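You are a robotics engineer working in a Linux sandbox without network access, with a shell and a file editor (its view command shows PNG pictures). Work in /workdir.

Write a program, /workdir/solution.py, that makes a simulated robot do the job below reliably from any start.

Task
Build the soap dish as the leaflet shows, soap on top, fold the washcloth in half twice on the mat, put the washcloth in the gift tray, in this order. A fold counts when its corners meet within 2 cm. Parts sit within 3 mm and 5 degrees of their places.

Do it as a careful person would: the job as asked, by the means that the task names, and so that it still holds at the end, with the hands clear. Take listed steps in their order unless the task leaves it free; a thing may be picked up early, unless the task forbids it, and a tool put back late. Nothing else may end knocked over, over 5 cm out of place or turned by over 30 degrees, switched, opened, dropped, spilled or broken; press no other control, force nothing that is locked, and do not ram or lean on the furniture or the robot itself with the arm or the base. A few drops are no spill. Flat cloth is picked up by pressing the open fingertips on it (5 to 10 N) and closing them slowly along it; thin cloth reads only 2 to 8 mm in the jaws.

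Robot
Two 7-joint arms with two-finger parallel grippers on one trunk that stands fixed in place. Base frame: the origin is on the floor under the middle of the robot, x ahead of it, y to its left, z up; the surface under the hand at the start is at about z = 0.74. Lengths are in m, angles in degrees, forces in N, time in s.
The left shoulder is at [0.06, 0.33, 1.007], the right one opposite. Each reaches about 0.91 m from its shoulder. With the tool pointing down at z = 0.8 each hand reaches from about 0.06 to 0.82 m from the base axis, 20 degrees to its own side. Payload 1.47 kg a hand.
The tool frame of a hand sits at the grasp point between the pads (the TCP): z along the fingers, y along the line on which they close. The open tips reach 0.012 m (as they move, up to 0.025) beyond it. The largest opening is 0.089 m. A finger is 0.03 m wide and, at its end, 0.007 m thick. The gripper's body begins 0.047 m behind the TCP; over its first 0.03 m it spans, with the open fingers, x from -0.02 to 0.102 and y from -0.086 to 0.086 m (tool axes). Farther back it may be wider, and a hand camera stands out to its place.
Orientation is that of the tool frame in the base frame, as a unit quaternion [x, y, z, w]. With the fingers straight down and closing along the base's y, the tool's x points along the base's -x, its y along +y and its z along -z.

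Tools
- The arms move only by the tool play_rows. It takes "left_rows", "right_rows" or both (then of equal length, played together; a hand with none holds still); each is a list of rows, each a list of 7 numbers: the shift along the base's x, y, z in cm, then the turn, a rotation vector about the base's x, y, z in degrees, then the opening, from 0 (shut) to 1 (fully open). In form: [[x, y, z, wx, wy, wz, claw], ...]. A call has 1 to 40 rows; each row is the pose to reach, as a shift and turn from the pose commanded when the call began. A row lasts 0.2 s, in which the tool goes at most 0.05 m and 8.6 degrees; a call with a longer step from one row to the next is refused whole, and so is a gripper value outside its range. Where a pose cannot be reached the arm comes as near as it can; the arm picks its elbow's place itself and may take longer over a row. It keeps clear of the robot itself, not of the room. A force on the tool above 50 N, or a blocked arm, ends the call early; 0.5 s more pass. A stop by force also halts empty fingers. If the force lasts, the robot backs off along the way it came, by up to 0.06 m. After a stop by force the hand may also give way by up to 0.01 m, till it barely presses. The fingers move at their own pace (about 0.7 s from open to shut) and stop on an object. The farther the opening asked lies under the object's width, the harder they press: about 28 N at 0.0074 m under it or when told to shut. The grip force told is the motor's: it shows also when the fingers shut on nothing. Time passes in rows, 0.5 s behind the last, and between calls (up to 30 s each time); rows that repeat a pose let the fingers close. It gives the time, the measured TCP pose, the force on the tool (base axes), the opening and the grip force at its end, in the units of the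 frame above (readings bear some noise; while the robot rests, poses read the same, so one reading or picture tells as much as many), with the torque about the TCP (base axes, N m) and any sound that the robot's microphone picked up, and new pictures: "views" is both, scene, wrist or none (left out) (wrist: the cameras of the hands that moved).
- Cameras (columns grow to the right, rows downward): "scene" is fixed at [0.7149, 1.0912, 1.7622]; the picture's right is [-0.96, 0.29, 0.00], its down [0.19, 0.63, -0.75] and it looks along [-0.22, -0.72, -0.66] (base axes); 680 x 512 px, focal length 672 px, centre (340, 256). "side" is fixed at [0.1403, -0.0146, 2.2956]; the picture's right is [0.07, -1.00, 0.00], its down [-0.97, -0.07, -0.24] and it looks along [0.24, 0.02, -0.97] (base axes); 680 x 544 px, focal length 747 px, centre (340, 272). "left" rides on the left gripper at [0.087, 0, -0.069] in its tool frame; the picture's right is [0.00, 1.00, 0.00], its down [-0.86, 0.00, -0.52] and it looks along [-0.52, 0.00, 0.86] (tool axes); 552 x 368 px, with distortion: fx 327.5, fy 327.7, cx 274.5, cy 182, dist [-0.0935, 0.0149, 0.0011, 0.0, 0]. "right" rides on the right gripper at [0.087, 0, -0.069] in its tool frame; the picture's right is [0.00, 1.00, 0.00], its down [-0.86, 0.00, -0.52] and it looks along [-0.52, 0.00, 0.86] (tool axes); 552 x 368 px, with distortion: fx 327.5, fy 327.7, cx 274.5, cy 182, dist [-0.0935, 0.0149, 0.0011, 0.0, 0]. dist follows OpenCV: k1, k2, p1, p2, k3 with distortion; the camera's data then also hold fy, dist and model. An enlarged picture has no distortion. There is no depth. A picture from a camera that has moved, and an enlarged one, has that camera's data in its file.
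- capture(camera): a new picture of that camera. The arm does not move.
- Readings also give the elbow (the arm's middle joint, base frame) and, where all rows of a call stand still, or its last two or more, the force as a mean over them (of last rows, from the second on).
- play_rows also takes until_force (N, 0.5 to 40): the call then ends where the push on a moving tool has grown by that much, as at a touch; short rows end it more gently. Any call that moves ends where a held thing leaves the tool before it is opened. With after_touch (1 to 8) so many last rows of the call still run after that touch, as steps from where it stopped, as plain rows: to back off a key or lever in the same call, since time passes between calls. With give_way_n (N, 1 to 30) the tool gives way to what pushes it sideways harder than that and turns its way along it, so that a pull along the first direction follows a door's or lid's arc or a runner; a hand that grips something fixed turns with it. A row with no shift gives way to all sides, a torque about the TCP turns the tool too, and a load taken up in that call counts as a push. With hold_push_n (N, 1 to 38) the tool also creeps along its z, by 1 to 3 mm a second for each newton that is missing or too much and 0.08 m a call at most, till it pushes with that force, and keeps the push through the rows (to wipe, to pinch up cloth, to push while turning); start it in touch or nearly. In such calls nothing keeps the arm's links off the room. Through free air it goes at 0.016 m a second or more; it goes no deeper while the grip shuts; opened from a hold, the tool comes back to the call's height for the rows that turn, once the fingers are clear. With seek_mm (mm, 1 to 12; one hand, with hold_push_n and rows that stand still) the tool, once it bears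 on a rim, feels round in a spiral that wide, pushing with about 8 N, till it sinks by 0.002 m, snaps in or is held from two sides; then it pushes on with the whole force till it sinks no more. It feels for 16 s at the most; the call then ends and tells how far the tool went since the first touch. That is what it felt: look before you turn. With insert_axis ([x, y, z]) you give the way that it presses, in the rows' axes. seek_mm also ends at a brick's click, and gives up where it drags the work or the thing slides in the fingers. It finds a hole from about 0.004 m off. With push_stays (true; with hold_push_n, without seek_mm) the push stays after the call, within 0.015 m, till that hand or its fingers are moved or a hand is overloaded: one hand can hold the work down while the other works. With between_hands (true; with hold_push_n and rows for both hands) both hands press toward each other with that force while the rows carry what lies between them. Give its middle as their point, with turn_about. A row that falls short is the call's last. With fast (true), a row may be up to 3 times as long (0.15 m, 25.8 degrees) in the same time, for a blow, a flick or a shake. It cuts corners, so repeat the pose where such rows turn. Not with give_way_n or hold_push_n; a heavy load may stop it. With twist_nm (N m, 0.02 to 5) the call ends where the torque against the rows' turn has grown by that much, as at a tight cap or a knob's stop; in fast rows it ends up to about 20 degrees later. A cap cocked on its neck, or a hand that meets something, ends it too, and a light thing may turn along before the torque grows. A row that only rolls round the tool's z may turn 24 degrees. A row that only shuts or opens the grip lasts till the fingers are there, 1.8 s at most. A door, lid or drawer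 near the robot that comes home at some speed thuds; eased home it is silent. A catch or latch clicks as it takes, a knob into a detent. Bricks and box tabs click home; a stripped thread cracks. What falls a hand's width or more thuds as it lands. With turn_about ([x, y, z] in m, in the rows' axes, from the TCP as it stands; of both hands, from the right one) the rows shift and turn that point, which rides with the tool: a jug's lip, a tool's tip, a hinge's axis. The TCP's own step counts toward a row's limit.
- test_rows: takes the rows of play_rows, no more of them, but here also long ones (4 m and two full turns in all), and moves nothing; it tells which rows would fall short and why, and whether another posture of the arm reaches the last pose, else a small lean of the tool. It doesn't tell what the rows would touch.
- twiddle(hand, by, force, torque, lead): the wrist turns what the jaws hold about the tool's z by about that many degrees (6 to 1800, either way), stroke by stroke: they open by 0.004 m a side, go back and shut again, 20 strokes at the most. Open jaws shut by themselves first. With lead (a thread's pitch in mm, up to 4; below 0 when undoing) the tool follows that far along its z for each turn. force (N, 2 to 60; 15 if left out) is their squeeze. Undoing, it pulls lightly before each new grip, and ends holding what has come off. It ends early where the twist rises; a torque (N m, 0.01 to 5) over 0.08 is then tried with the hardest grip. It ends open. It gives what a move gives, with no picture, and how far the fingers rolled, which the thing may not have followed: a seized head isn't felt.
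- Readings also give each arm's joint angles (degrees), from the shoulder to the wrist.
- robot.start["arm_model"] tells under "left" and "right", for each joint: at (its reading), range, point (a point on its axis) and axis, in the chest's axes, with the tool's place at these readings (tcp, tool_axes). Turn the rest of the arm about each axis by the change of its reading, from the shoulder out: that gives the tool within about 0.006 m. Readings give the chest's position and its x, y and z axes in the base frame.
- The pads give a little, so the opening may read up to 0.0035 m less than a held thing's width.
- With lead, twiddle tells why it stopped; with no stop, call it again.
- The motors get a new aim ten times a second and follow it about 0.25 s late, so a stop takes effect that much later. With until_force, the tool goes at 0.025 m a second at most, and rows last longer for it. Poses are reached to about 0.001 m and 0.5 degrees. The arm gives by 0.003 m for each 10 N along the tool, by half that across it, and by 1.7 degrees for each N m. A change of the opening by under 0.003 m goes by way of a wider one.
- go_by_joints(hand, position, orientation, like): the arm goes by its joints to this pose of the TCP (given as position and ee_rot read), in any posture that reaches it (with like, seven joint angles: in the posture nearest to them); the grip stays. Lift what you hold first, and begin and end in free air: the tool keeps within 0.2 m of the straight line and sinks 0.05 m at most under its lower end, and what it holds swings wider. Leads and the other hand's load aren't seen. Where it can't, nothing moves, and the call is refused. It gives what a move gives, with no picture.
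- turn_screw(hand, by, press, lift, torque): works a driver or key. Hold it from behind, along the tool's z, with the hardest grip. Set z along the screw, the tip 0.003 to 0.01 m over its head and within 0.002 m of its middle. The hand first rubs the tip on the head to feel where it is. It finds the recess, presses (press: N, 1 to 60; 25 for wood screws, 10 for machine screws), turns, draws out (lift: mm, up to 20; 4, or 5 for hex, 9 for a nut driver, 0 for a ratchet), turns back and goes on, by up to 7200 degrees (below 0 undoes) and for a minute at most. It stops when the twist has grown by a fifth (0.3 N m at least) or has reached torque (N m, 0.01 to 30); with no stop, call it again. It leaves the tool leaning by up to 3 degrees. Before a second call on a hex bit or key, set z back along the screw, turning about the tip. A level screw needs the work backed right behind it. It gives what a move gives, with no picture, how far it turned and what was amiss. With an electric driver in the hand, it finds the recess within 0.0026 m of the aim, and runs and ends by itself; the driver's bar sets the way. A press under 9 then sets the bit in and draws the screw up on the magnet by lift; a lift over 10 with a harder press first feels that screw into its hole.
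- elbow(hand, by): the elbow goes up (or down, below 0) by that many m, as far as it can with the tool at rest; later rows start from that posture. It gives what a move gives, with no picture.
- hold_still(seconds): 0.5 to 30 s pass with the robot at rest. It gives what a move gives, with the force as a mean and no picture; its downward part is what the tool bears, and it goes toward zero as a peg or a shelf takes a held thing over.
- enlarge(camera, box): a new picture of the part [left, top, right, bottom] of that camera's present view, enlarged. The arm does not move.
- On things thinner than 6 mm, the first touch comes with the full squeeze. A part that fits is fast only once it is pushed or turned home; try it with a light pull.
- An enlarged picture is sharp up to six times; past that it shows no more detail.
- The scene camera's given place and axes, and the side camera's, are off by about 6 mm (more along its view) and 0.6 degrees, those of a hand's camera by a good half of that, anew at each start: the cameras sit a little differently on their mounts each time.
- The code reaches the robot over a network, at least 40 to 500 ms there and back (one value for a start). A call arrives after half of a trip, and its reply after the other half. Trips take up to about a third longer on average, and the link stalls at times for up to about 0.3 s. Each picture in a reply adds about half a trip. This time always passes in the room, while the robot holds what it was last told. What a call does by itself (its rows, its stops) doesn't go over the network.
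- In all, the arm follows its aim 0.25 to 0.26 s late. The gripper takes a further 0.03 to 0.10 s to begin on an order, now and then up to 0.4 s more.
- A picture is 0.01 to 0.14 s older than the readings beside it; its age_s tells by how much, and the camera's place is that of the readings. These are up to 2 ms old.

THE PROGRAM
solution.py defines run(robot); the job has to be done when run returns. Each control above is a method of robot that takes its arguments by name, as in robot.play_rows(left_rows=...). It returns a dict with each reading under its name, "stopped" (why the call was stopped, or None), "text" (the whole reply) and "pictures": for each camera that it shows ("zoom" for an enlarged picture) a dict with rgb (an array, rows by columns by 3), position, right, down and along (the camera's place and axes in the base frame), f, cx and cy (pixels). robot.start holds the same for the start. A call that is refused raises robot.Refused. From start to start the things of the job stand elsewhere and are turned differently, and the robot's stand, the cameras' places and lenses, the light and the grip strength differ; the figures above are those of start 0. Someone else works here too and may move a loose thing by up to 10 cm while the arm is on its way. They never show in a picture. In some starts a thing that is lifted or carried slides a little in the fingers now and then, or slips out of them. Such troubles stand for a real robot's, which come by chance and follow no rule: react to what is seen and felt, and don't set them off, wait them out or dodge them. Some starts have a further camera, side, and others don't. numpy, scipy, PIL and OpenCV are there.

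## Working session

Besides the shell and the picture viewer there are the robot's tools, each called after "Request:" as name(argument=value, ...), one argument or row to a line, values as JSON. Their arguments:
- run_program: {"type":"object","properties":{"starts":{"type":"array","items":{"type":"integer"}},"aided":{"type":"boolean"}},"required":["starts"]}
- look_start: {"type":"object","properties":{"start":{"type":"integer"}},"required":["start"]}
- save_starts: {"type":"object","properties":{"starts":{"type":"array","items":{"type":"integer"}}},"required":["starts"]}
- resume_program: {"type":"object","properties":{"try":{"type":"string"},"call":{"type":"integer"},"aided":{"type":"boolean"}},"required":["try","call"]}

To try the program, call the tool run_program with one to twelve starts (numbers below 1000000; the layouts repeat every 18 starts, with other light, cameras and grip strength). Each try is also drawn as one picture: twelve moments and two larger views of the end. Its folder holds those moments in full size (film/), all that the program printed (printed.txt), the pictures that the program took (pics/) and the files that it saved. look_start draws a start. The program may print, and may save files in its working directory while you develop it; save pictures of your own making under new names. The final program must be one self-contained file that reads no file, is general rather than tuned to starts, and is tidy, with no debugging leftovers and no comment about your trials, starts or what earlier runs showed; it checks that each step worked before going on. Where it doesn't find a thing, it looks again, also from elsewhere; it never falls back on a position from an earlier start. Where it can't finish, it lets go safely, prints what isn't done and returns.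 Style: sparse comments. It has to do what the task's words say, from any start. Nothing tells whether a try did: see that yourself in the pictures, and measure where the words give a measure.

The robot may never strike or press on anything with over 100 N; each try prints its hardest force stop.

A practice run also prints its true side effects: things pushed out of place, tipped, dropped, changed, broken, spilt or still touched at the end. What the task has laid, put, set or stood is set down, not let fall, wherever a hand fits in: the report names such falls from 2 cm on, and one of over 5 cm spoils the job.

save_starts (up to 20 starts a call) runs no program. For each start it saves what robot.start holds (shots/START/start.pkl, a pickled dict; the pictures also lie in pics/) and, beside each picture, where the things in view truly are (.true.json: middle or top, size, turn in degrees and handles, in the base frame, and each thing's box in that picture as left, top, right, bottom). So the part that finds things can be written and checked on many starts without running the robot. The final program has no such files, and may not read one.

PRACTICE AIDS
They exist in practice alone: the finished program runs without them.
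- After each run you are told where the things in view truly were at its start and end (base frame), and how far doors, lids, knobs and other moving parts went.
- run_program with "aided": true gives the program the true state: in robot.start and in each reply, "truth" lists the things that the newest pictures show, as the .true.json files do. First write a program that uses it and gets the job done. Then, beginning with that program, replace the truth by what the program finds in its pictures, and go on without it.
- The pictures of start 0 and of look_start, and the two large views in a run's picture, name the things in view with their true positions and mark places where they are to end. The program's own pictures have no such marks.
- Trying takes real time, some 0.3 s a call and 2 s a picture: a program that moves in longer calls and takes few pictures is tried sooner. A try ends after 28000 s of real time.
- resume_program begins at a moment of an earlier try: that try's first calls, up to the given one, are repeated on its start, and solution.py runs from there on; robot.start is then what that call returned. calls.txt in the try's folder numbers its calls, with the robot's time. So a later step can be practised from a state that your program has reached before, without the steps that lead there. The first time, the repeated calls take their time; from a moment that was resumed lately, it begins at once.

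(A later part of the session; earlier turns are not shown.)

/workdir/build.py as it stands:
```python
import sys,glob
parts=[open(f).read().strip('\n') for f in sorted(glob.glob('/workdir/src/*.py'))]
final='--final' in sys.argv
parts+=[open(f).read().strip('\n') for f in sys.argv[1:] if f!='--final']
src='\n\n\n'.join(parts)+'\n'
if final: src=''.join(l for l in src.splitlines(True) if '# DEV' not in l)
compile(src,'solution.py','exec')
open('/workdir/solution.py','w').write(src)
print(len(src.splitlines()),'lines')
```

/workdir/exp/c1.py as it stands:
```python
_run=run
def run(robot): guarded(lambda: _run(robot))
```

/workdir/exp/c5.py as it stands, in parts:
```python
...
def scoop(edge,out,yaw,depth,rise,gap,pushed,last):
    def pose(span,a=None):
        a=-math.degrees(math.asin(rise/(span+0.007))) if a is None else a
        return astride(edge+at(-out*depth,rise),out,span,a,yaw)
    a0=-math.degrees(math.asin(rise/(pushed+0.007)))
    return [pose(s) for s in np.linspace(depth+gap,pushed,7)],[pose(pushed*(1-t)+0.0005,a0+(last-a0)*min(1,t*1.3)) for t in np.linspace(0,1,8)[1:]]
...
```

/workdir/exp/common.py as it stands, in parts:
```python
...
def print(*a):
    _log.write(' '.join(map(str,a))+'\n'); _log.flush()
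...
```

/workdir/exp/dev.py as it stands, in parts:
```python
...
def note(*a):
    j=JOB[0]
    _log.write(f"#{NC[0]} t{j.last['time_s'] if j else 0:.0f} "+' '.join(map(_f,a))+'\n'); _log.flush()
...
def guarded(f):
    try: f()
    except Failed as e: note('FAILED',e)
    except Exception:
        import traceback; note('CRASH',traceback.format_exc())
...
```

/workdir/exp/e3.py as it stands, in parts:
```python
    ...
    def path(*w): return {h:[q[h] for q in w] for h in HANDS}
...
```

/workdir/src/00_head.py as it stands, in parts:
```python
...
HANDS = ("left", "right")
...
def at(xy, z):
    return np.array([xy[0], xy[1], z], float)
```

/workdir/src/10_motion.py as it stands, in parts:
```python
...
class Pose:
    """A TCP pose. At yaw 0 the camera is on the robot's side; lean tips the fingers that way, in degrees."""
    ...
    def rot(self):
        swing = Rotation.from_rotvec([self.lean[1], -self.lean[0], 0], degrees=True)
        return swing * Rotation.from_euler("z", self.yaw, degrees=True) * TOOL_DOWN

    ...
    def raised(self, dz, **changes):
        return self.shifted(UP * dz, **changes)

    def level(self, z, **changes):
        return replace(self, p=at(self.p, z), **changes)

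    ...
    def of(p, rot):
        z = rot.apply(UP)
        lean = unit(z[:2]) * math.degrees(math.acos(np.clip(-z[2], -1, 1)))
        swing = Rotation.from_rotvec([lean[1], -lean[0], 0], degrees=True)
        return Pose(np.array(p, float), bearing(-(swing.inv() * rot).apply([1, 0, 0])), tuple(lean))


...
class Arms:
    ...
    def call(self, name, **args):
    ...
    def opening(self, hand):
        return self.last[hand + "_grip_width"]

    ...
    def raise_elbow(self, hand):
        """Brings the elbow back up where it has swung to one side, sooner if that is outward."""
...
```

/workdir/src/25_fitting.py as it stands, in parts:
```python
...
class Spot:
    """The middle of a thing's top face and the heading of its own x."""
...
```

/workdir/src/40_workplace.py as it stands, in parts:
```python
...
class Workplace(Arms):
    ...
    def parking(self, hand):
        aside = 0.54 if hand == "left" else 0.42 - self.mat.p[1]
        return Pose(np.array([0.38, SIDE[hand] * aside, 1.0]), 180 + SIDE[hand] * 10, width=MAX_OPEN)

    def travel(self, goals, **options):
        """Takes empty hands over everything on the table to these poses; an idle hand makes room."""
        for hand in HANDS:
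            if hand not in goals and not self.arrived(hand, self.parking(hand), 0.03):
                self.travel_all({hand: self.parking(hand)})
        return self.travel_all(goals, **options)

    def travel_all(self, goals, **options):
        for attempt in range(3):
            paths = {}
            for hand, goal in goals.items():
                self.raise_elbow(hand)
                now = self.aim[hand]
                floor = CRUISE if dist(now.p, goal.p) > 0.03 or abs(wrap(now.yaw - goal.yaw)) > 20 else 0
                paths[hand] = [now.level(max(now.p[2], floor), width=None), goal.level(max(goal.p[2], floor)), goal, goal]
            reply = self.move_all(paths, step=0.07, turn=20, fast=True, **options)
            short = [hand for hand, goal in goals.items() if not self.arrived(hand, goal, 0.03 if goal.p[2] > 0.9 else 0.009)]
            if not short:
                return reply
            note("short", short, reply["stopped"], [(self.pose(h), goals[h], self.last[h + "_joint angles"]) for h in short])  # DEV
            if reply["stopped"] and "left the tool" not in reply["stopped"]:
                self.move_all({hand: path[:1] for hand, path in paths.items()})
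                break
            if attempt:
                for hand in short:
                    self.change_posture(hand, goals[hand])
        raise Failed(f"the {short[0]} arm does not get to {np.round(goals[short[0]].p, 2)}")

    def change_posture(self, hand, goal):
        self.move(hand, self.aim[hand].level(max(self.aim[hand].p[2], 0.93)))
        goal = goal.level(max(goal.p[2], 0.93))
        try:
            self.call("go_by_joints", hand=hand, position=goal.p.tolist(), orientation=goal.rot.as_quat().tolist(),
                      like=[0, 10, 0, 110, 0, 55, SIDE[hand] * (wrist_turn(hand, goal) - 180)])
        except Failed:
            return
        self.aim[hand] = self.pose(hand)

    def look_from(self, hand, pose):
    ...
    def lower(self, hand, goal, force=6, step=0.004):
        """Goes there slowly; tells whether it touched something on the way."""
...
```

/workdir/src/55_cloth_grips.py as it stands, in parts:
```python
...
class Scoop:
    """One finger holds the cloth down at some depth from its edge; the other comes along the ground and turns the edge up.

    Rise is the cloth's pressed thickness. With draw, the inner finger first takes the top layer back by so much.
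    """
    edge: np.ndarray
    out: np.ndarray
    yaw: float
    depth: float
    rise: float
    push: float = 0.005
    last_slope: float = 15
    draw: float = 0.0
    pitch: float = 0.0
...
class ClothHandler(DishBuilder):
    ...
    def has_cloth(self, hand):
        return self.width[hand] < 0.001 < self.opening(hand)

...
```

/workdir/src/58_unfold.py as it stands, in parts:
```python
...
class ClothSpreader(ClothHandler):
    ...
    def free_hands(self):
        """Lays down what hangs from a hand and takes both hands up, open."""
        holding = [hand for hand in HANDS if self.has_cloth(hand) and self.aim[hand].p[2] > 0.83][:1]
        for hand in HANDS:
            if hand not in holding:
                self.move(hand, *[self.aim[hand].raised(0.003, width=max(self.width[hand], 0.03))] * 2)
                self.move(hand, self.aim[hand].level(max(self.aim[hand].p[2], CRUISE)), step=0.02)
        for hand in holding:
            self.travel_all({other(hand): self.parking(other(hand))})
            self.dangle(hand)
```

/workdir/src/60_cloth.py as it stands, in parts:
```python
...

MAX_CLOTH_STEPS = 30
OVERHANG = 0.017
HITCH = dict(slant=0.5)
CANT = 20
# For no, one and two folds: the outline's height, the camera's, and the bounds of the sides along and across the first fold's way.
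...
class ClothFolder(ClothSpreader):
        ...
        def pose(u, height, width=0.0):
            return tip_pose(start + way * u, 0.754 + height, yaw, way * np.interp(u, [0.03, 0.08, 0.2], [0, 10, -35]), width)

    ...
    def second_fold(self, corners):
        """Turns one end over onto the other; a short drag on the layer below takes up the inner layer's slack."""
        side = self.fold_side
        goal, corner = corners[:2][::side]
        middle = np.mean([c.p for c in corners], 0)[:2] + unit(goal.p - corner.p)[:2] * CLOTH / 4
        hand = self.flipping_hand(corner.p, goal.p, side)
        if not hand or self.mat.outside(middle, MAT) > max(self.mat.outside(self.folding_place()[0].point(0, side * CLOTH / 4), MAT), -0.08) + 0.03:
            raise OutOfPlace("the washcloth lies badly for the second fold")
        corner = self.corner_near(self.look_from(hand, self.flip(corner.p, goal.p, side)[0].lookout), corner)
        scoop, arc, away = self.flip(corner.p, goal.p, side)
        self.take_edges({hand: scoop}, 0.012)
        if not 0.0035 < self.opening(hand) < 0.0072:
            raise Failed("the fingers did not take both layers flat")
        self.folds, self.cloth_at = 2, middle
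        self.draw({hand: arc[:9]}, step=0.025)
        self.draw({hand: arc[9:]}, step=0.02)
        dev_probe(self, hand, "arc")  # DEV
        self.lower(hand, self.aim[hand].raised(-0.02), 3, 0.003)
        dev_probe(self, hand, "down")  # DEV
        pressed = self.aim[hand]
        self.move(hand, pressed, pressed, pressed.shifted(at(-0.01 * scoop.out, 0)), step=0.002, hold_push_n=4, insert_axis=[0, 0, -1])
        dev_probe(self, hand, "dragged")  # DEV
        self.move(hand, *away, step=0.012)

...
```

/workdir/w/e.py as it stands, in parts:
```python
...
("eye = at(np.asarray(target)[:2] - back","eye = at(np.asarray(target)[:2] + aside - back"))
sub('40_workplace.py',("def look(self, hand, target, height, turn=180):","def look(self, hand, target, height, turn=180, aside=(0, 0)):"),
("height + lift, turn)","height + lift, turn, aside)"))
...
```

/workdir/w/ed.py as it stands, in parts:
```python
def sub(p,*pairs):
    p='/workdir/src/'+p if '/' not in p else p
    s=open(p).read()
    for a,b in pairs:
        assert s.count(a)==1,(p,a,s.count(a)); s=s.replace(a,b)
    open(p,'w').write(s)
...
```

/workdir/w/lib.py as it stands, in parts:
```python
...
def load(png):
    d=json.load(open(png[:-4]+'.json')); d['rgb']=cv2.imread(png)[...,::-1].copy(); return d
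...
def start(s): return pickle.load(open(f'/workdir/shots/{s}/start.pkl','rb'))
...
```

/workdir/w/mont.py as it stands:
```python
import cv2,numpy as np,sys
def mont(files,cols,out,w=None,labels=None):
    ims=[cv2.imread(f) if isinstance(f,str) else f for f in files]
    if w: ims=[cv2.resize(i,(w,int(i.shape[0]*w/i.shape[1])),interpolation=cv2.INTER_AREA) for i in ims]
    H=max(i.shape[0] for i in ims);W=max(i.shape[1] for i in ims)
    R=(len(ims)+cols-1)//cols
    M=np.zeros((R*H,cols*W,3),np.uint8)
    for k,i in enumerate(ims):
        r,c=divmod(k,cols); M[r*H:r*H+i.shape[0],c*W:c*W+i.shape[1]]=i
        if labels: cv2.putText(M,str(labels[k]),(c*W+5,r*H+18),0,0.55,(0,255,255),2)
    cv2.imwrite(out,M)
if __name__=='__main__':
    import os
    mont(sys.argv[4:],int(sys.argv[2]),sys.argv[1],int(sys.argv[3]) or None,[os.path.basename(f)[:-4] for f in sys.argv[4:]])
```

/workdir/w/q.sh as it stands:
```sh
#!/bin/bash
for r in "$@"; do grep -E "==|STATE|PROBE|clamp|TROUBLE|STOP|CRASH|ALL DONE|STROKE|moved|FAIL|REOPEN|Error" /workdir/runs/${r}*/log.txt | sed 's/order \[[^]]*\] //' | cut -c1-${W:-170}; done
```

Request:
resume_program(
  try="051_start8",
  call=189,
  aided=true,
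)

```text
start 8: the program ran to its end; ended at 462 s after 29 calls; force stops 0; side effects: none; picture: runs/078_start8/film.png
truly, at the start (base frame, m): slat middle [0.38, 0.064, 0.75], turned 48.0 degrees; slat middle [0.432, 0.218, 0.748], turned -141.0 degrees; slat middle [0.419, -0.098, 0.75], turned 96.0 degrees; slat middle [0.402, 0.439, 0.748], turned 94.0 degrees; slat middle [0.592, 0.0, 0.75], turned -85.0 degrees; slat middle [0.395, 0.137, 0.75], turned 78.0 degrees; orange soap middle [0.542, -0.467, 0.757], turned 25.0 degrees; washcloth middle [0.58, 0.342, 0.76], its own corners [[0.583, 0.341, 0.743], [0.632, 0.234, 0.743], [0.465, 0.377, 0.743], [0.625, 0.48, 0.744]], 34% lying open; mat top [0.512, -0.04, 0.742], turned 90.0 degrees; gift tray inside top [0.542, -0.467, 0.744], turned -147.0 degrees; soap dish middle [0.452, -0.328, 0.752], turned 33.0 degrees; gift tray middle [0.507, -0.413, 0.752], turned 33.0 degrees
truly, at the end (base frame, m): slat middle [0.437, -0.338, 0.761], turned 34.0 degrees; slat middle [0.481, -0.309, 0.761], turned -146.0 degrees; slat middle [0.394, -0.366, 0.761], turned 34.0 degrees; slat middle [0.502, -0.295, 0.761], turned 34.0 degrees; slat middle [0.416, -0.352, 0.761], turned -146.0 degrees; slat middle [0.459, -0.323, 0.761], turned 34.0 degrees; orange soap middle [0.449, -0.33, 0.783], turned 34.0 degrees; washcloth middle [0.546, -0.454, 0.756], its own corners [[0.589, -0.358, 0.757], [0.59, -0.36, 0.762], [0.579, -0.37, 0.771], [0.583, -0.365, 0.747]], 27% lying open; mat top [0.512, -0.04, 0.742], turned 90.0 degrees; gift tray inside top [0.542, -0.467, 0.744], turned -147.0 degrees; gift tray middle [0.507, -0.413, 0.752], turned 33.0 degrees; soap dish middle [0.448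, -0.331, 0.752], turned 34.0 degrees
```

```bash
cd /workdir; w/q.sh 077 078; grep -h pull runs/07[78]*/log.txt | cut -c1-200
```

```text
#0 t393 == dict(st='051_start8/state189',g=dict(HITCH=dict(slant=.5)))
#2 t396 STATE 2 True along [0, 10, 9, -2] across [0, -2, 3, 5] z [5, 12, 19, 29] xy 13 xyz 25
#2 t396 clamp [[0.3853 0.09097] 177.1 -0.09519] -2.923
#9 t410 PROBE hitched P<411.3,-11.6,781.2 y-2.6 l0.8,10.3> [0.6 -3.5 7.6] 0.0105 along [0, 9, 8, -2] across [0, -1, 3, 4] z [5, 12, 19, 27] xy 12
#11 t414 PROBE pulled P<294.9,-146.2,783.1 y-2.6 l0.4,10.6> [0.7 -0.6 1.1] 0.0105 along [0, 13, 13, 3] across [0, -9, -7, -6] z [-10, -2, 10, 19] xy 15
#14 t421 STATE 2 True along [0, 13, 13, 3] across [0, -8, -6, -7] z [-10, -3, 10, 19] xy 15 xyz 30
#14 t421 clamp [[0.2747 -0.03824] 158.3 0.01218] -1.739
#23 t442 PROBE shut P<279.1,-46.1,779.1 y-119.2 l41.4,-0.4> [0.5 -0.2 2.1] 0.0097 along [0, 11, 13, 3] across [0, -4, -1, -1] z [32, 44, 49, 47] xy 13
#28 t460 STATE 2 True along [0, 13, 13, 2] across [0, -1, 5, 5] z [7, 15, 21, 30] xy 14 xyz 24
#28 t460 ALL DONE
#0 t393 == dict(st='051_start8/state189',g=dict(HITCH=dict(draw=.007)))
#2 t396 STATE 2 True along [0, 10, 9, -2] across [0, -2, 3, 5] z [5, 12, 19, 29] xy 13 xyz 25
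#2 t396 clamp [[0.3853 0.09097] 177.1 -0.09519] -2.923
#10 t411 PROBE hitched P<409.7,-11.4,779.8 y-3.1 l0.7,10.1> [0.6 -4 5.5] 0.009 along [0, 10, 9, -3] across [0, -2, 3, 3] z [5, 12, 19, 26] xy 14
#12 t416 PROBE pulled P<294.0,-144.8,782.2 y-2.9 l0.4,10.4> [-0.2 0.6 0.4] 0.0085 along [0, 8, 10, -2] across [0, -11, -8, -9] z [-8, -1, 11, 19] xy 14
#15 t423 STATE 2 True along [0, 9, 11, -2] across [0, -11, -9, -9] z [-8, -1, 11, 19] xy 14 xyz 28
#15 t423 clamp [[0.2742 -0.03446] 161.6 0.01334] -3.431
#24 t444 PROBE shut P<280.1,-42.7,778.7 y-116.2 l43.3,1.9> [0.5 -0.5 0.3] 0.0094 along [0, 8, 8, -3] across [0, -5, -1, -2] z [36, 48, 52, 49] xy 11
#29 t462 STATE 2 True along [0, 8, 8, -6] across [0, -4, -2, 3] z [7, 17, 22, 31] xy 16 xyz 25
#29 t462 ALL DONE
#2 t396 pull left [0.4084 -0.03645 0.742] [-0.1152 -0.1373 0] -2.923
#11 t414 PROBE pulled P<294.9,-146.2,783.1 y-2.6 l0.4,10.6> [0.7 -0.6 1.1] 0.0105 along [0, 13, 13, 3] across [0, -9, -7, -6] z [-10, -2, 10, 19] xy 15
#2 t396 pull left [0.4084 -0.03645 0.742] [-0.1152 -0.1373 0] -2.923
#12 t416 PROBE pulled P<294.0,-144.8,782.2 y-2.9 l0.4,10.4> [-0.2 0.6 0.4] 0.0085 along [0, 8, 10, -2] across [0, -11, -8, -9] z [-8, -1, 11, 19] xy 14
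```

```bash
cd /workdir && python3 - <<'E'
exec(open('/workdir/w/lib.py').read())
st=start(0)
for h in HANDS: print([j['range'] for j in st['arm_model'][h]['joints']] if 'joints' in st['arm_model'][h] else st['arm_model'][h].keys())
for s in (21,22,25,27,29,31,32,35):
    run=f'runs/071_start{s}'
    R=sorted(glob.glob(run+'/r[0-9][0-9][0-9]*.pkl'),key=lambda f:int(os.path.basename(f)[1:-4]))
    for h in HANDS:
        J=np.array([pickle.load(open(f,'rb')).get(h+'_joint angles',[np.nan]*7) for f in R],float)
        bad=[(os.path.basename(f)[1:-4],*J[i,:3].round().astype(int).tolist()) for i,f in enumerate(R) if abs(J[i,0])>100 or abs(J[i,2])>100]
        print(s,h,len(R),len(bad),bad[:3],bad[-1:])
E
for s in 21 22 25 27 29 31 32 35; do echo "== $s"; sed -n '/DISH DONE/,$p' runs/071_start$s/log.txt | awk '/STATE 1 True/{f=1} f&&/scoop/{c++; if(c%2==0){printf "%s ", $4; f=0}}' ; echo; done
```

```text
dict_keys(['at', 'range', 'point', 'axis', 'slides', 'tcp', 'tool_axes'])
dict_keys(['at', 'range', 'point', 'axis', 'slides', 'tcp', 'tool_axes'])
21 left 79 0 [] []
21 right 79 0 [] []
22 left 109 0 [] []
22 right 109 0 [] []
25 left 127 0 [] []
25 right 127 0 [] []
27 left 67 7 [('192', -121, 23, 154), ('193', -118, 18, 152), ('194', -134, -6, 146)] [('222', -113, -50, 166)]
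27 right 67 0 [] []
29 left 92 0 [] []
29 right 92 0 [] []
31 left 97 18 [('285', -103, 7, 150), ('286', -101, 4, 147), ('287', -101, 3, 146)] [('360', -144, 36, 124)]
31 right 97 18 [('285', -151, 35, 132), ('286', -151, 35, 132), ('287', -151, 35, 132)] [('360', -93, 12, 138)]
32 left 131 0 [] []
32 right 131 44 [('297', -164, -10, 110), ('298', -164, -10, 110), ('299', -136, 5, 146)] [('580', -135, 4, 143)]
35 left 76 0 [] []
35 right 76 0 [] []
== 21
[[0.0043 
== 22
[[0.0049 [[0.0028 [[0.0043 
== 25
[[0.0032 [[0.0045 [[0.0031 [[0.0028 [[0.0028 [[0.0048 [[0.0033 [[0.0061 
== 27
[[0.0052 
== 29
[[0.0049 [[0.0041 
== 31
[[0.0036 [[0.0046 
== 32
[[0.0043 [[0.0047 [[0.0045 
== 35
[[0.0045 
```

```bash
cd /workdir && for s in 21 22 25 27 29 31 32 35; do echo "== $s"; sed -n '/DISH DONE/,$p' runs/071_start$s/log.txt | grep -E "STATE|TROUBLE|pair |taut|^#[0-9]+ t[0-9]+ cloth" | sed -E 's/.*STATE ([0-9]) (T|F).*/S\1\2/; s/.*TROUBLE the washcloth slipped.*/SLIP/; s/.*TROUBLE the fingers missed.*/MISS/; s/.*TROUBLE the fingers did not pinch.*/NOPINCH/; s/.*TROUBLE the fingers did not take both.*/ONE/; s/.*TROUBLE the washcloth is not where.*/NOTWHERE/; s/.*TROUBLE (.{25}).*/T:\1/; s/.* pair .*/pair/; s/.*taut ([0-9.]*).*/taut\1/; s/.* cloth ([0-9.]*) .*/|\1/' | tr '\n' ' '; echo; done
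```

```text
== 21
|0.371 S0F |0.764 S0F pair SLIP |0.812 S0F pair SLIP |0.849 S0F pair taut0.1242 |0.853 S0F pair SLIP |0.51 S0F pair taut0.1165 |0.707 S0F pair taut0.1344 |0.99 S0T |0.493 S1T |0.251 S2T |0.238 S2T |0.256 S2T 
== 22
|0.366 S0F |0.772 S0F pair SLIP |0.808 S0F SLIP |0.231 S0F pair MISS |0.21 S0F |0.315 S0F pair taut0.1485 |0.376 S0F pair taut0.1477 |1.011 S0T |0.499 S1T |0.257 S2T |0.244 S2T |0.198 S2F |0.237 S0F pair taut0.06786 |0.619 S0F pair taut0.0999 |0.834 S0F pair taut0.1346 taut0.1423 |0.994 S0T |0.499 S1T ONE |0.493 S1T |0.247 S2T |0.242 S2T |0.257 S2T 
== 25
|0.374 S0F pair MISS |0.382 S0F |0.646 S0F pair taut0.09515 |0.818 S0F pair NOPINCH |0.821 S0F pair taut0.1159 |0.802 S0F pair SLIP |0.505 S0F pair taut0.1313 |0.715 S0F pair taut0.1291 |0.984 S0T |0.498 S1T ONE |0.493 S1T |0.25 S2T |0.236 S2F |0.278 S0F |0.495 S0F pair taut0.1386 |0.989 S0T |0.497 S1T ONE |0.496 S1T ONE |0.493 S1T ONE |0.491 S1T |0.254 S2T |0.445 S0F pair taut0.1443 |0.677 S0F pair taut0.1325 |0.681 S0F pair taut0.1372 |0.706 S0F pair taut0.1328 |0.694 S0F pair taut0.1317 |0.695 S0F pair taut0.1381 |1 S0T |0.503 S1T ONE |0.499 S1T 
== 27
|0.342 S0F |0.524 S0F pair taut0.1395 |0.99 S0T |0.504 S1T |0.258 S2T |0.258 S2T |0.236 S2T |0.253 S2T 
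== 29
|0.313 S0F |0.835 S0F pair NOPINCH |0.844 S0F SLIP |0.844 S0F |0.39 S0F |0.523 S0F pair taut0.1111 |0.994 S0T |0.499 S1T |0.258 S2T |0.51 S0F pair taut0.1407 |0.836 S0F pair taut0.1442 |1.011 S0T |0.503 S1T |0.263 S2T |0.244 S2T |0.247 S2T 
== 31
|0.317 S0F |0.664 S0F pair taut0.1242 |0.843 S0F pair taut0.1471 |0.991 S0T |0.498 S1T |0.338 S2F pair taut0.1363 |0.605 S0F pair taut0.1361 |1.004 S0F pair taut0.1437 |1.006 S0F pair taut0.1467 |1.009 S0T |0.502 S1T |0.253 S2T |0.224 S2F T:an arm was held up with t T:an arm was held up with t T:an arm was held up with t T:an arm was held up with t T:an arm was held up with t T:an arm was held up with t T:an arm was held up with t T:an arm was held up with t T:an arm was held up with t T:an arm was held up with t T:an arm was held up with t T:an arm was held up with t T:an arm was held up with t T:an arm was held up with t T:an arm was held up with t T:an arm was held up with t T:an arm was held up with t T:an arm was held up with t 
== 32
|0.352 S0F pair taut0.1458 |0.61 S0F pair taut0.1376 |0.979 S0T |0.503 S1T |0.258 S2T |0.156 S2F |0.292 S0F pair taut0.1106 |0.433 S0F pair taut0.1495 |0.535 S0F pair taut0.1484 |0.719 S0F pair taut0.1367 |0.978 S0T |0.499 S1T |0.259 S2T |0.241 S2T |0.286 S0F |0.256 S0F |0.36 S0F pair taut0.1401 |0.558 S0F pair SLIP |0.564 S0F pair NOPINCH |0.563 S0F pair taut0.121 |0.498 S0F pair NOPINCH |0.498 S0F pair taut0.1185 |0.483 S0F pair taut0.1205 |0.973 S0T |0.501 S1T |0.254 S2T |0.229 S2F |0.421 S0F pair taut0.1146 |0.559 S0F pair taut0.141 taut0.146 |0.981 S0T 
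== 35
|0.32 S0F |0.668 S0F pair taut0.1373 |0.927 S0F pair taut0.1469 |1.01 S0T |0.508 S1T |0.265 S2T |0.26 S2T |0.255 S2T |0.246 S2T 
```

```bash
cd /workdir && python3 - <<'E'
exec(open('/workdir/w/lib.py').read())
st=start(0)
print(st['arm_model']['left']['range'],st['arm_model']['right']['range'])
for s,h,lo,hi in ((27,'left',150,195),(31,'left',255,287),(31,'right',255,287),(32,'right',270,300)):
    run=f'runs/071_start{s}'
    R=sorted(glob.glob(run+'/r[0-9][0-9][0-9]*.pkl'),key=lambda f:int(os.path.basename(f)[1:-4]))
    print(s,h)
    for f in R:
        n=int(os.path.basename(f)[1:-4])
        if lo<=n<=hi:
            r=pickle.load(open(f,'rb'))
            if h+'_position' in r:
                P=Pose.of(r[h+'_position'],Rotation.from_quat(r[h+'_ee_rot']))
                print('  ',n,np.round(P.p,2),round(P.yaw),np.round(P.lean),np.round(r[h+'_joint angles']).astype(int))
E
grep -E "elbow|short|draw " runs/071_start27/log.txt | cut -c1-220 | tail -8; grep -E "elbow|short|draw " runs/071_start31/log.txt | cut -c1-220 | sed -n '1,22p'; grep -E "elbow|short|draw " runs/071_start32/log.txt | cut -c1-220 | tail -22
```

```text
[[-175.0, 175.0], [-116.0, 118.0], [-175.0, 175.0], [-3.0, 181.0], [-175.0, 175.0], [-95.0, 178.0], [-175.0, 175.0]] [[-175.0, 175.0], [-116.0, 118.0], [-175.0, 175.0], [-3.0, 181.0], [-175.0, 175.0], [-95.0, 178.0], [-175.0, 175.0]]
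27 left
   151 [0.38 0.54 1.  ] -170 [0. 0.] [-24 -18  -9 130  -3  68 -21]
   157 [0.38 0.54 1.  ] -170 [0. 0.] [-24 -18  -9 130  -3  68 -21]
   159 [0.51 0.35 1.14] -177 [23.  1.] [-13 -23   8 118   4  61  -3]
   160 [0.57 0.41 0.88] -82 [ 0. -0.] [-20  15  11 115  -3  51  91]
   173 [0.45 0.21 1.14] 162 [22. -7.] [-17 -36  24 124  20  66 -17]
   175 [0.41 0.24 0.88] -110 [ 0. -0.] [-44 -25  57 146  27  51  63]
   192 [0.48 0.12 1.14] 153 [ 21. -10.] [-121   23  154  116  -14   61   10]
   193 [0.49 0.12 1.19] 153 [ 21. -10.] [-118   18  152  104  -12   69    9]
   194 [0.53 0.22 0.93] -90 [0. 0.] [-134   -6  146  117    4   58  100]
31 left
   262 [ 0.44 -0.05  1.14] 135 [ 16. -16.] [  1  -8  40 103   7  60  -5]
   263 [ 0.45 -0.05  1.19] 136 [ 16. -16.] [ 1 -4 41 91  3 68 -2]
   264 [ 0.45 -0.05  1.2 ] 136 [ 16. -16.] [ 2 -2 42 88  2 70 -1]
   265 [ 0.45 -0.06  1.2 ] 136 [ 16. -16.] [ 2 -2 42 88  2 70 -1]
   266 [ 0.45 -0.06  1.2 ] 136 [ 16. -16.] [ 2 -2 42 88  2 70 -1]
   267 [ 0.45 -0.06  1.2 ] 136 [ 16. -16.] [ 2 -2 42 88  2 70 -1]
   268 [ 0.45 -0.06  1.2 ] 136 [ 16. -16.] [ 2 -2 42 88  2 70 -1]
   269 [0.32 0.04 0.87] -136 [-0. -0.] [-10 -14  56 142  16  47  79]
   285 [ 0.44 -0.05  1.14] 135 [ 16. -17.] [-103    7  150  103   -5   60    3]
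   286 [ 0.45 -0.04  1.19] 136 [ 17. -16.] [-101    4  147   92   -3   68    1]
   287 [ 0.45 -0.05  1.2 ] 136 [ 17. -16.] [-101    3  146   89   -2   70    1]
31 right
   262 [ 0.38 -0.51  1.  ] 170 [ 0. -0.] [-35 -21   5 132   2  69 -21]
   263 [ 0.38 -0.51  1.  ] 170 [ 0. -0.] [-35 -21   5 132   2  69 -21]
   264 [ 0.38 -0.51  1.  ] 170 [ 0. -0.] [-35 -21   5 132   2  69 -21]
   265 [ 0.38 -0.51  1.  ] 170 [ 0. -0.] [-35 -21   5 132   2  69 -21]
   266 [ 0.38 -0.51  1.  ] 170 [ 0. -0.] [-35 -21   5 132   2  69 -21]
   267 [ 0.38 -0.51  1.  ] 170 [ 0. -0.] [-35 -21   5 132   2  69 -21]
   268 [ 0.38 -0.51  1.  ] 170 [ 0. -0.] [-35 -21   5 132   2  69 -21]
   269 [ 0.33 -0.23  0.87] 137 [-0. -0.] [-19 -36  41 158  28  54  42]
   285 [ 0.38 -0.51  1.  ] 170 [ 0. -0.] [-151   35  132  132  -27   75    4]
   286 [ 0.38 -0.51  1.  ] 170 [ 0. -0.] [-151   35  132  132  -27   75    4]
   287 [ 0.38 -0.51  1.  ] 170 [ 0. -0.] [-151   35  132  132  -27   75    4]
32 right
   275 [ 0.38 -0.71  1.  ] 170 [ 0. -0.] [-62   4  13 107  -1  69 -39]
   276 [ 0.38 -0.71  1.  ] 170 [ 0. -0.] [-62   4  13 107  -1  69 -39]
   277 [ 0.37 -0.13  0.87] 103 [-0. -1.] [-44 -40  73 142  44  60  76]
   297 [ 0.38 -0.71  1.  ] 170 [ 0. -0.] [-164  -10  110  107   10   70  -48]
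   298 [ 0.38 -0.71  1.  ] 170 [ 0. -0.] [-164  -10  110  107   10   70  -48]
   299 [ 0.49 -0.26  0.93] 90 [0. 0.] [-136    5  146  128   -4   56  102]
#69 t124 elbow right 14.04 [7.2 -30.9 -10.7 139.9 -5.7 70.6 9.9]
#131 t229 elbow right 22.27 [36.9 31 8.6 108.6 -6.9 41.1 -40.5]
#172 t308 elbow left 25.76 [4.6 24 34.7 113.9 -17.9 47.5 -135.5]
#174 t312 elbow right 15.74 [13.6 -31.9 -15.6 139.6 -8.6 71.7 13.1]
#191 t351 elbow left -46.68 [-165 -40.9 169.1 82 8.4 58 137.1]
#220 t419 elbow left -29.14 [-113.2 -50.2 166.2 66.9 -13.3 89.3 48.3]
#221 t420 short [left] None [[P<434.5,-99.5,841.9 y169.7 l6.3,34.3> P<450.3,46.1,962.3 y144.0 l18.8,-13.6> [-113.1 -50.1 166 66.8 -13.1 89.6 48.1]]]
#222 t421 short [left] None [[P<434.5,-99.5,841.7 y169.7 l6.3,34.3> P<450.3,46.1,962.3 y144.0 l18.8,-13.6> [-113.1 -50.1 166 66.8 -13.1 89.6 48.1]]]
#1 t1 elbow left 16.89 [50.5 -16.8 -31.2 112.3 -8.7 82.4 -158.3]
#9 t25 elbow right 17.49 [2.6 -24 -27.6 132.2 -11.6 69.7 -8.7]
#15 t40 elbow left 30.04 [-0.2 -21.2 -29.2 129.5 -10.7 69.5 -13.7]
#49 t111 elbow right 21.54 [33.4 45.6 23.4 87.4 -21.5 51.2 -51.2]
#64 t146 elbow right 23.38 [50.7 34.3 10.4 103.7 -8.7 43.2 -61.5]
#102 t234 elbow right 18.69 [5.3 -24.6 -29.6 132.5 -12.9 69.8 -7.5]
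#144 t327 elbow right 20.44 [9.4 -26.3 -33.1 132 -14.5 70.8 -6.4]
#220 t518 elbow right 14.05 [48.9 56 18.1 55.2 -30.1 102.4 65.8]
#240 t569 elbow left 20.26 [11.1 42.9 19.4 78.5 -14.8 61 161.6]
#261 t623 elbow left 17.76 [13.8 42.8 15.8 79.7 -12.5 59.2 160.5]
#282 t675 elbow right -43.64 [-153.2 -32.5 157.5 97.1 15.3 53.3 133]
#284 t680 elbow left -43.85 [-140.5 -43.1 158.9 80.3 16.3 59.6 145]
#292 t696 elbow right 30.75 [-162.5 29.3 140.5 132.7 -19.4 71.5 -2]
#308 t736 elbow right -32.58 [-156.4 -32.4 161.2 97.3 12.2 52.7 135.1]
#310 t741 elbow left -30.3 [-141.5 -41.9 159.9 81 15.5 59.7 145.4]
#313 t749 elbow right 30.44 [-163.1 28.2 140.4 132 -18.6 71.5 -2.9]
#327 t796 elbow right 39.78 [-171.9 25.4 147.6 132.7 -14.6 69.8 -6.7]
#342 t826 elbow right -26.74 [-111 -57.2 157.7 55.2 -1.5 98.1 52.2]
#344 t831 elbow left 40.58 [-171.2 23.1 143.3 130 -14.5 69.3 -10.5]
#347 t839 elbow right 53.82 [-172.4 26 148.3 132.5 -13.6 70.7 -7.1]
#354 t859 elbow left 32.36 [-169.5 23.1 141.7 129.9 -15.1 69 -9.9]
#357 t866 elbow left 14.73 [-116 27.2 164.4 143.8 -11.9 39.6 8.6]
#346 t797 elbow right -29.25 [-122.8 -27.6 170.3 100.6 5.4 52.4 45.7]
#349 t807 short [left] None [[P<546.2,48.8,866.4 y74.9 l0.6,-0.1> P<550.0,44.5,875.0 y75.1 l0.0,0.0> [11 24.5 21.7 103.7 -11.3 53.2 -67.4]]]
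#361 t832 elbow right 36.66 [-123.1 13.2 78.8 108.2 -13.9 69.8 -29.8]
#362 t835 short [right] None [[P<404.8,-199.1,869.3 y161.6 l-0.0,-0.2> P<412.7,-201.4,875.0 y-198.5 l-0.0,0.0> [-129.9 12.2 150.8 145.8 -8.6 45.4 45.9]]]
#374 t866 elbow right 48.43 [-119.5 13.3 75.9 106 -13.5 71.3 -29.8]
#390 t902 elbow right -81.4 [-139.2 -39.9 133.3 95.8 32.9 59.2 118.2]
#407 t941 elbow right 21.07 [-120.9 14.2 77.6 107.3 -14.9 70.2 -28.4]
#419 t971 elbow right 17.92 [-118.4 10.6 72.4 108.1 -11 68.7 -32.5]
#433 t1005 elbow right -55.11 [-149.8 -34.5 150 96.5 20.1 54.6 127.5]
#448 t1046 elbow right 14.99 [-111.4 7.9 64.7 108.1 -8.7 68.6 -33.7]
#465 t1090 elbow right -39.51 [-154.1 -33 155.6 97 16.2 53.5 130.1]
#483 t1138 elbow right -32.39 [-156.6 -32.4 158.5 97.6 14.2 52.8 131.3]
#497 t1185 elbow left 16.67 [38.4 59.8 14.9 49.5 -13.2 72.7 130]
#500 t1196 elbow right 40.68 [-159.8 44.4 169.8 146 -10.9 55 8.6]
#516 t1224 elbow right -48.7 [-120.4 -32.9 157.4 97 -10.8 78.9 52.1]
#518 t1227 elbow right 17.53 [-126.2 28.3 154.3 147.1 -38.8 47.3 67.3]
#535 t1274 elbow right 54.67 [-119.4 9.4 73.6 108.1 -9.6 69.6 -32.7]
#547 t1306 elbow right -84.41 [-133 -43.5 127.7 95.5 38.8 61.1 117.5]
#549 t1310 elbow left 16.02 [20.4 52.1 17.5 62.1 -14.6 68.1 160.8]
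#552 t1317 elbow left 25.78 [13.4 20.8 39.8 65.5 -16.3 74.9 7.7]
#575 t1363 elbow right -32.6 [-154.9 -31.9 153.6 99 17.5 53.1 126.5]
#595 t1414 elbow left 20.78 [36.5 57.9 18.9 49.3 -16.3 75.2 131.2]
```

```bash
cd /workdir && python3 - <<'E'
exec(open('/workdir/w/ed.py').read())
sub('60_cloth.py',('\nHITCH = dict(slant=0.5)',''),('**HITCH','slant=0.5'),('MAX_CLOTH_STEPS = 30','MAX_CLOTH_STEPS = 45'),
 ('0.0035 < self.opening(hand) < 0.0072','0.0039 < self.opening(hand) < 0.0072'),
 ('''        self.lower(hand, self.aim[hand].raised(-0.02), 3, 0.003)
''','''        # A thinner hold means that the edges have crept toward the fingertips.
        drag = np.interp(self.opening(hand), [0.0028, 0.0048], [0.015, 0.009])
        self.lower(hand, self.aim[hand].raised(-0.02), 3, 0.003)
'''),('at(-0.01 * scoop.out, 0)','at(-drag * scoop.out, 0)'))
sub('55_cloth_grips.py',('With draw, the inner finger first takes the top layer back by so much.\n','With draw, the inner finger first takes the top layer back by so much.\n    With slant, it comes down from the edge\'s side, so that its dent does not pull in the rest of the top layer.\n'))
sub('40_workplace.py',('''                self.raise_elbow(hand)
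''','''                if self.twisted(hand):
                    self.change_posture(hand, self.parking(hand))
                self.raise_elbow(hand)
'''),('''    def change_posture(self, hand, goal):
''','''    def twisted(self, hand):
        """Whether the shoulder has flipped over, which brings its joints near their stops."""
        first, _, third = self.last[hand + "_joint angles"][:3]
        return abs(first - third) > 160

    def change_posture(self, hand, goal):
'''),('''        except Failed:
            return
        self.aim[hand] = self.pose(hand)
''','''        except Failed as why:
            note("posture", why)  # DEV
            return
        self.aim[hand] = self.pose(hand)
        note("posture", hand, self.aim[hand], self.last[hand + "_joint angles"])  # DEV
'''))
sub('58_unfold.py',('''        holding = [hand for hand in HANDS if self.has_cloth(hand) and self.aim[hand].p[2] > 0.83][:1]
        for hand in HANDS:
            if hand not in holding:
''','''        holding = [hand for hand in HANDS if self.has_cloth(hand) and self.aim[hand].p[2] > 0.83][:self.misses < 3]
        for hand in HANDS:
            if hand not in holding:
                if self.has_cloth(hand) and not holding:
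                    self.lower(hand, self.aim[hand].level(min(self.aim[hand].p[2], 0.83)), 6, 0.02)
'''))
E
cat > exp/k2.py <<'E'
def run(robot):
    j=ClothFolder(robot); JOB[0]=j; j.mat=Spot(np.array([.56,-.04,.742]),0)
    def f():
        for h,P,like in (('left',Pose(np.array([.48,.12,1.14]),153,(21,-10)),[-121,23,154,116,-14,61,10]),
                     ('left',Pose(np.array([.62,.05,.87]),-45),[-150,-40,165,82,8,58,137]),
                     ('right',Pose(np.array([.38,-.51,1.0]),170),[-151,35,132,132,-27,75,4]),
                     ('right',Pose(np.array([.62,-.2,.87]),60),[-153,-32,157,97,15,53,133])):
            j.travel({h:P})
            try: j.call('go_by_joints',hand=h,position=P.p.tolist(),orientation=P.rot.as_quat().tolist(),like=like)
            except Failed as e: note('refused',e)
            j.aim[h]=j.pose(h); note('flipped',h,j.pose(h),j.last[h+'_joint angles'],j.twisted(h))
            j.travel({h:P.raised(.02)}); note('after',h,j.pose(h),j.last[h+'_joint angles'],j.twisted(h))
    guarded(f)
E
python3 build.py exp/dev.py exp/k2.py && python3 w/undef.py
```

```text
2206 lines
undefined {}
self attrs set()
unused ['load_state', 'variant', 'save_state'] ['T0']
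```

Request:
run_program(
  starts=[0],
  aided=true,
)

```text
start 0: the program ran to its end; ended at 61 s after 24 calls; force stops 0; side effects: none; picture: runs/079_start0/film.png
truly, at the start (base frame, m): slat middle [0.403, 0.363, 0.748], turned 105.0 degrees; slat middle [0.499, 0.493, 0.748], turned -110.0 degrees; slat middle [0.47, 0.079, 0.75], turned -99.0 degrees; slat middle [0.611, -0.007, 0.75], turned 156.0 degrees; slat middle [0.536, -0.074, 0.75], turned 140.0 degrees; slat middle [0.431, 0.251, 0.748], turned -61.0 degrees; orange soap middle [0.611, -0.426, 0.757], turned 67.0 degrees; washcloth middle [0.668, 0.293, 0.759], its own corners [[0.671, 0.287, 0.743], [0.7, 0.17, 0.743], [0.569, 0.339, 0.743], [0.737, 0.418, 0.744]], 34% lying open; mat top [0.562, -0.04, 0.742], turned 90.0 degrees; gift tray inside top [0.611, -0.426, 0.744], turned -105.0 degrees; soap dish middle [0.452, -0.382, 0.752], turned 75.0 degrees; gift tray middle [0.549, -0.409, 0.752], turned 75.0 degrees
truly, at the end (base frame, m): slat middle [0.403, 0.363, 0.748], turned 105.0 degrees; slat middle [0.499, 0.493, 0.748], turned -110.0 degrees; slat middle [0.47, 0.079, 0.75], turned -99.0 degrees; slat middle [0.611, -0.007, 0.75], turned 156.0 degrees; slat middle [0.536, -0.074, 0.75], turned 140.0 degrees; slat middle [0.431, 0.251, 0.748], turned -61.0 degrees; orange soap middle [0.611, -0.426, 0.757], turned 67.0 degrees; washcloth middle [0.668, 0.293, 0.759], its own corners [[0.671, 0.287, 0.743], [0.7, 0.17, 0.743], [0.569, 0.339, 0.743], [0.737, 0.418, 0.744]], 34% lying open; mat top [0.562, -0.04, 0.742], turned 90.0 degrees; gift tray inside top [0.611, -0.426, 0.744], turned -105.0 degrees; gift tray middle [0.549, -0.409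, 0.752], turned 75.0 degrees; soap dish middle [0.452, -0.382, 0.752], turned 75.0 degrees; leaflet middle [0.878, 0.007, 0.873], turned -92.0 degrees
```

```bash
cd /workdir; cat runs/079*/log.txt | cut -c1-260
```

```text
#1 t1 elbow right 24.75 [57.7 -19.4 -30.6 121.8 -10 75.3 -148.9]
#4 t11 flipped left P<479.7,119.7,1140.0 y152.8 l21.2,-10.1> [-114.2 23.3 149 115.8 -17.5 61.8 12.5] True
#6 t16 posture left P<380.2,539.8,1000.0 y-170.0 l0.2,0.1> [-27.7 -18.1 -4.9 129.8 -1.7 68 -21.7]
#7 t18 after left P<478.8,115.4,1159.8 y153.2 l20.7,-10.2> [-2.7 -20.7 24 112 11.1 64.1 -8] False
#9 t25 flipped left P<619.9,49.4,869.8 y-45.0 l0.1,-0.0> [-136 -37.8 156.4 83.1 16.1 62.4 152.4] True
#11 t30 posture left P<379.8,540.0,999.6 y-170.1 l0.1,0.0> [-27.7 -18 -5 129.8 -1.7 68.1 -21.9]
#12 t33 after left P<622.2,48.2,889.0 y-44.8 l0.2,-0.2> [10.8 36.8 21.8 81 -14.2 64.8 169.8] False
#13 t34 elbow left 15.13 [24.5 34.9 2.7 81.3 -1.6 63.7 162.6]
#16 t42 flipped right P<379.5,-509.6,1000.3 y169.9 l0.1,-0.2> [-146.3 37.2 129.3 130.9 -29 76.5 6.8] True
#18 t47 posture right P<380.3,-460.0,1000.1 y169.9 l0.1,-0.1> [-21.8 -25.5 -0.2 136 -0.2 69.3 -11.8]
#19 t48 after right P<379.6,-512.0,1020.4 y170.0 l-0.2,0.4> [-24 -21.2 -5 129 -1.7 72.4 -18.1] False
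#21 t54 flipped right P<620.2,-199.7,869.6 y60.1 l-0.1,-0.1> [-142.5 -28.6 151.2 98.8 16 56.8 122.7] True
#23 t59 posture right P<379.7,-460.5,999.9 y170.0 l-0.1,-0.1> [-22.1 -25.4 0 135.9 -0.2 69.5 -12.1]
#24 t61 after right P<618.5,-197.3,889.2 y60.1 l0.0,-0.3> [-4.9 25.5 21.6 98.1 -11 58.4 140.5] False
```

```bash
cd /workdir; python3 build.py exp/dev.py exp/c1.py && python3 w/undef.py
```

```text
2195 lines
undefined {}
self attrs set()
unused ['variant', 'save_state', 'load_state'] ['T0']
```

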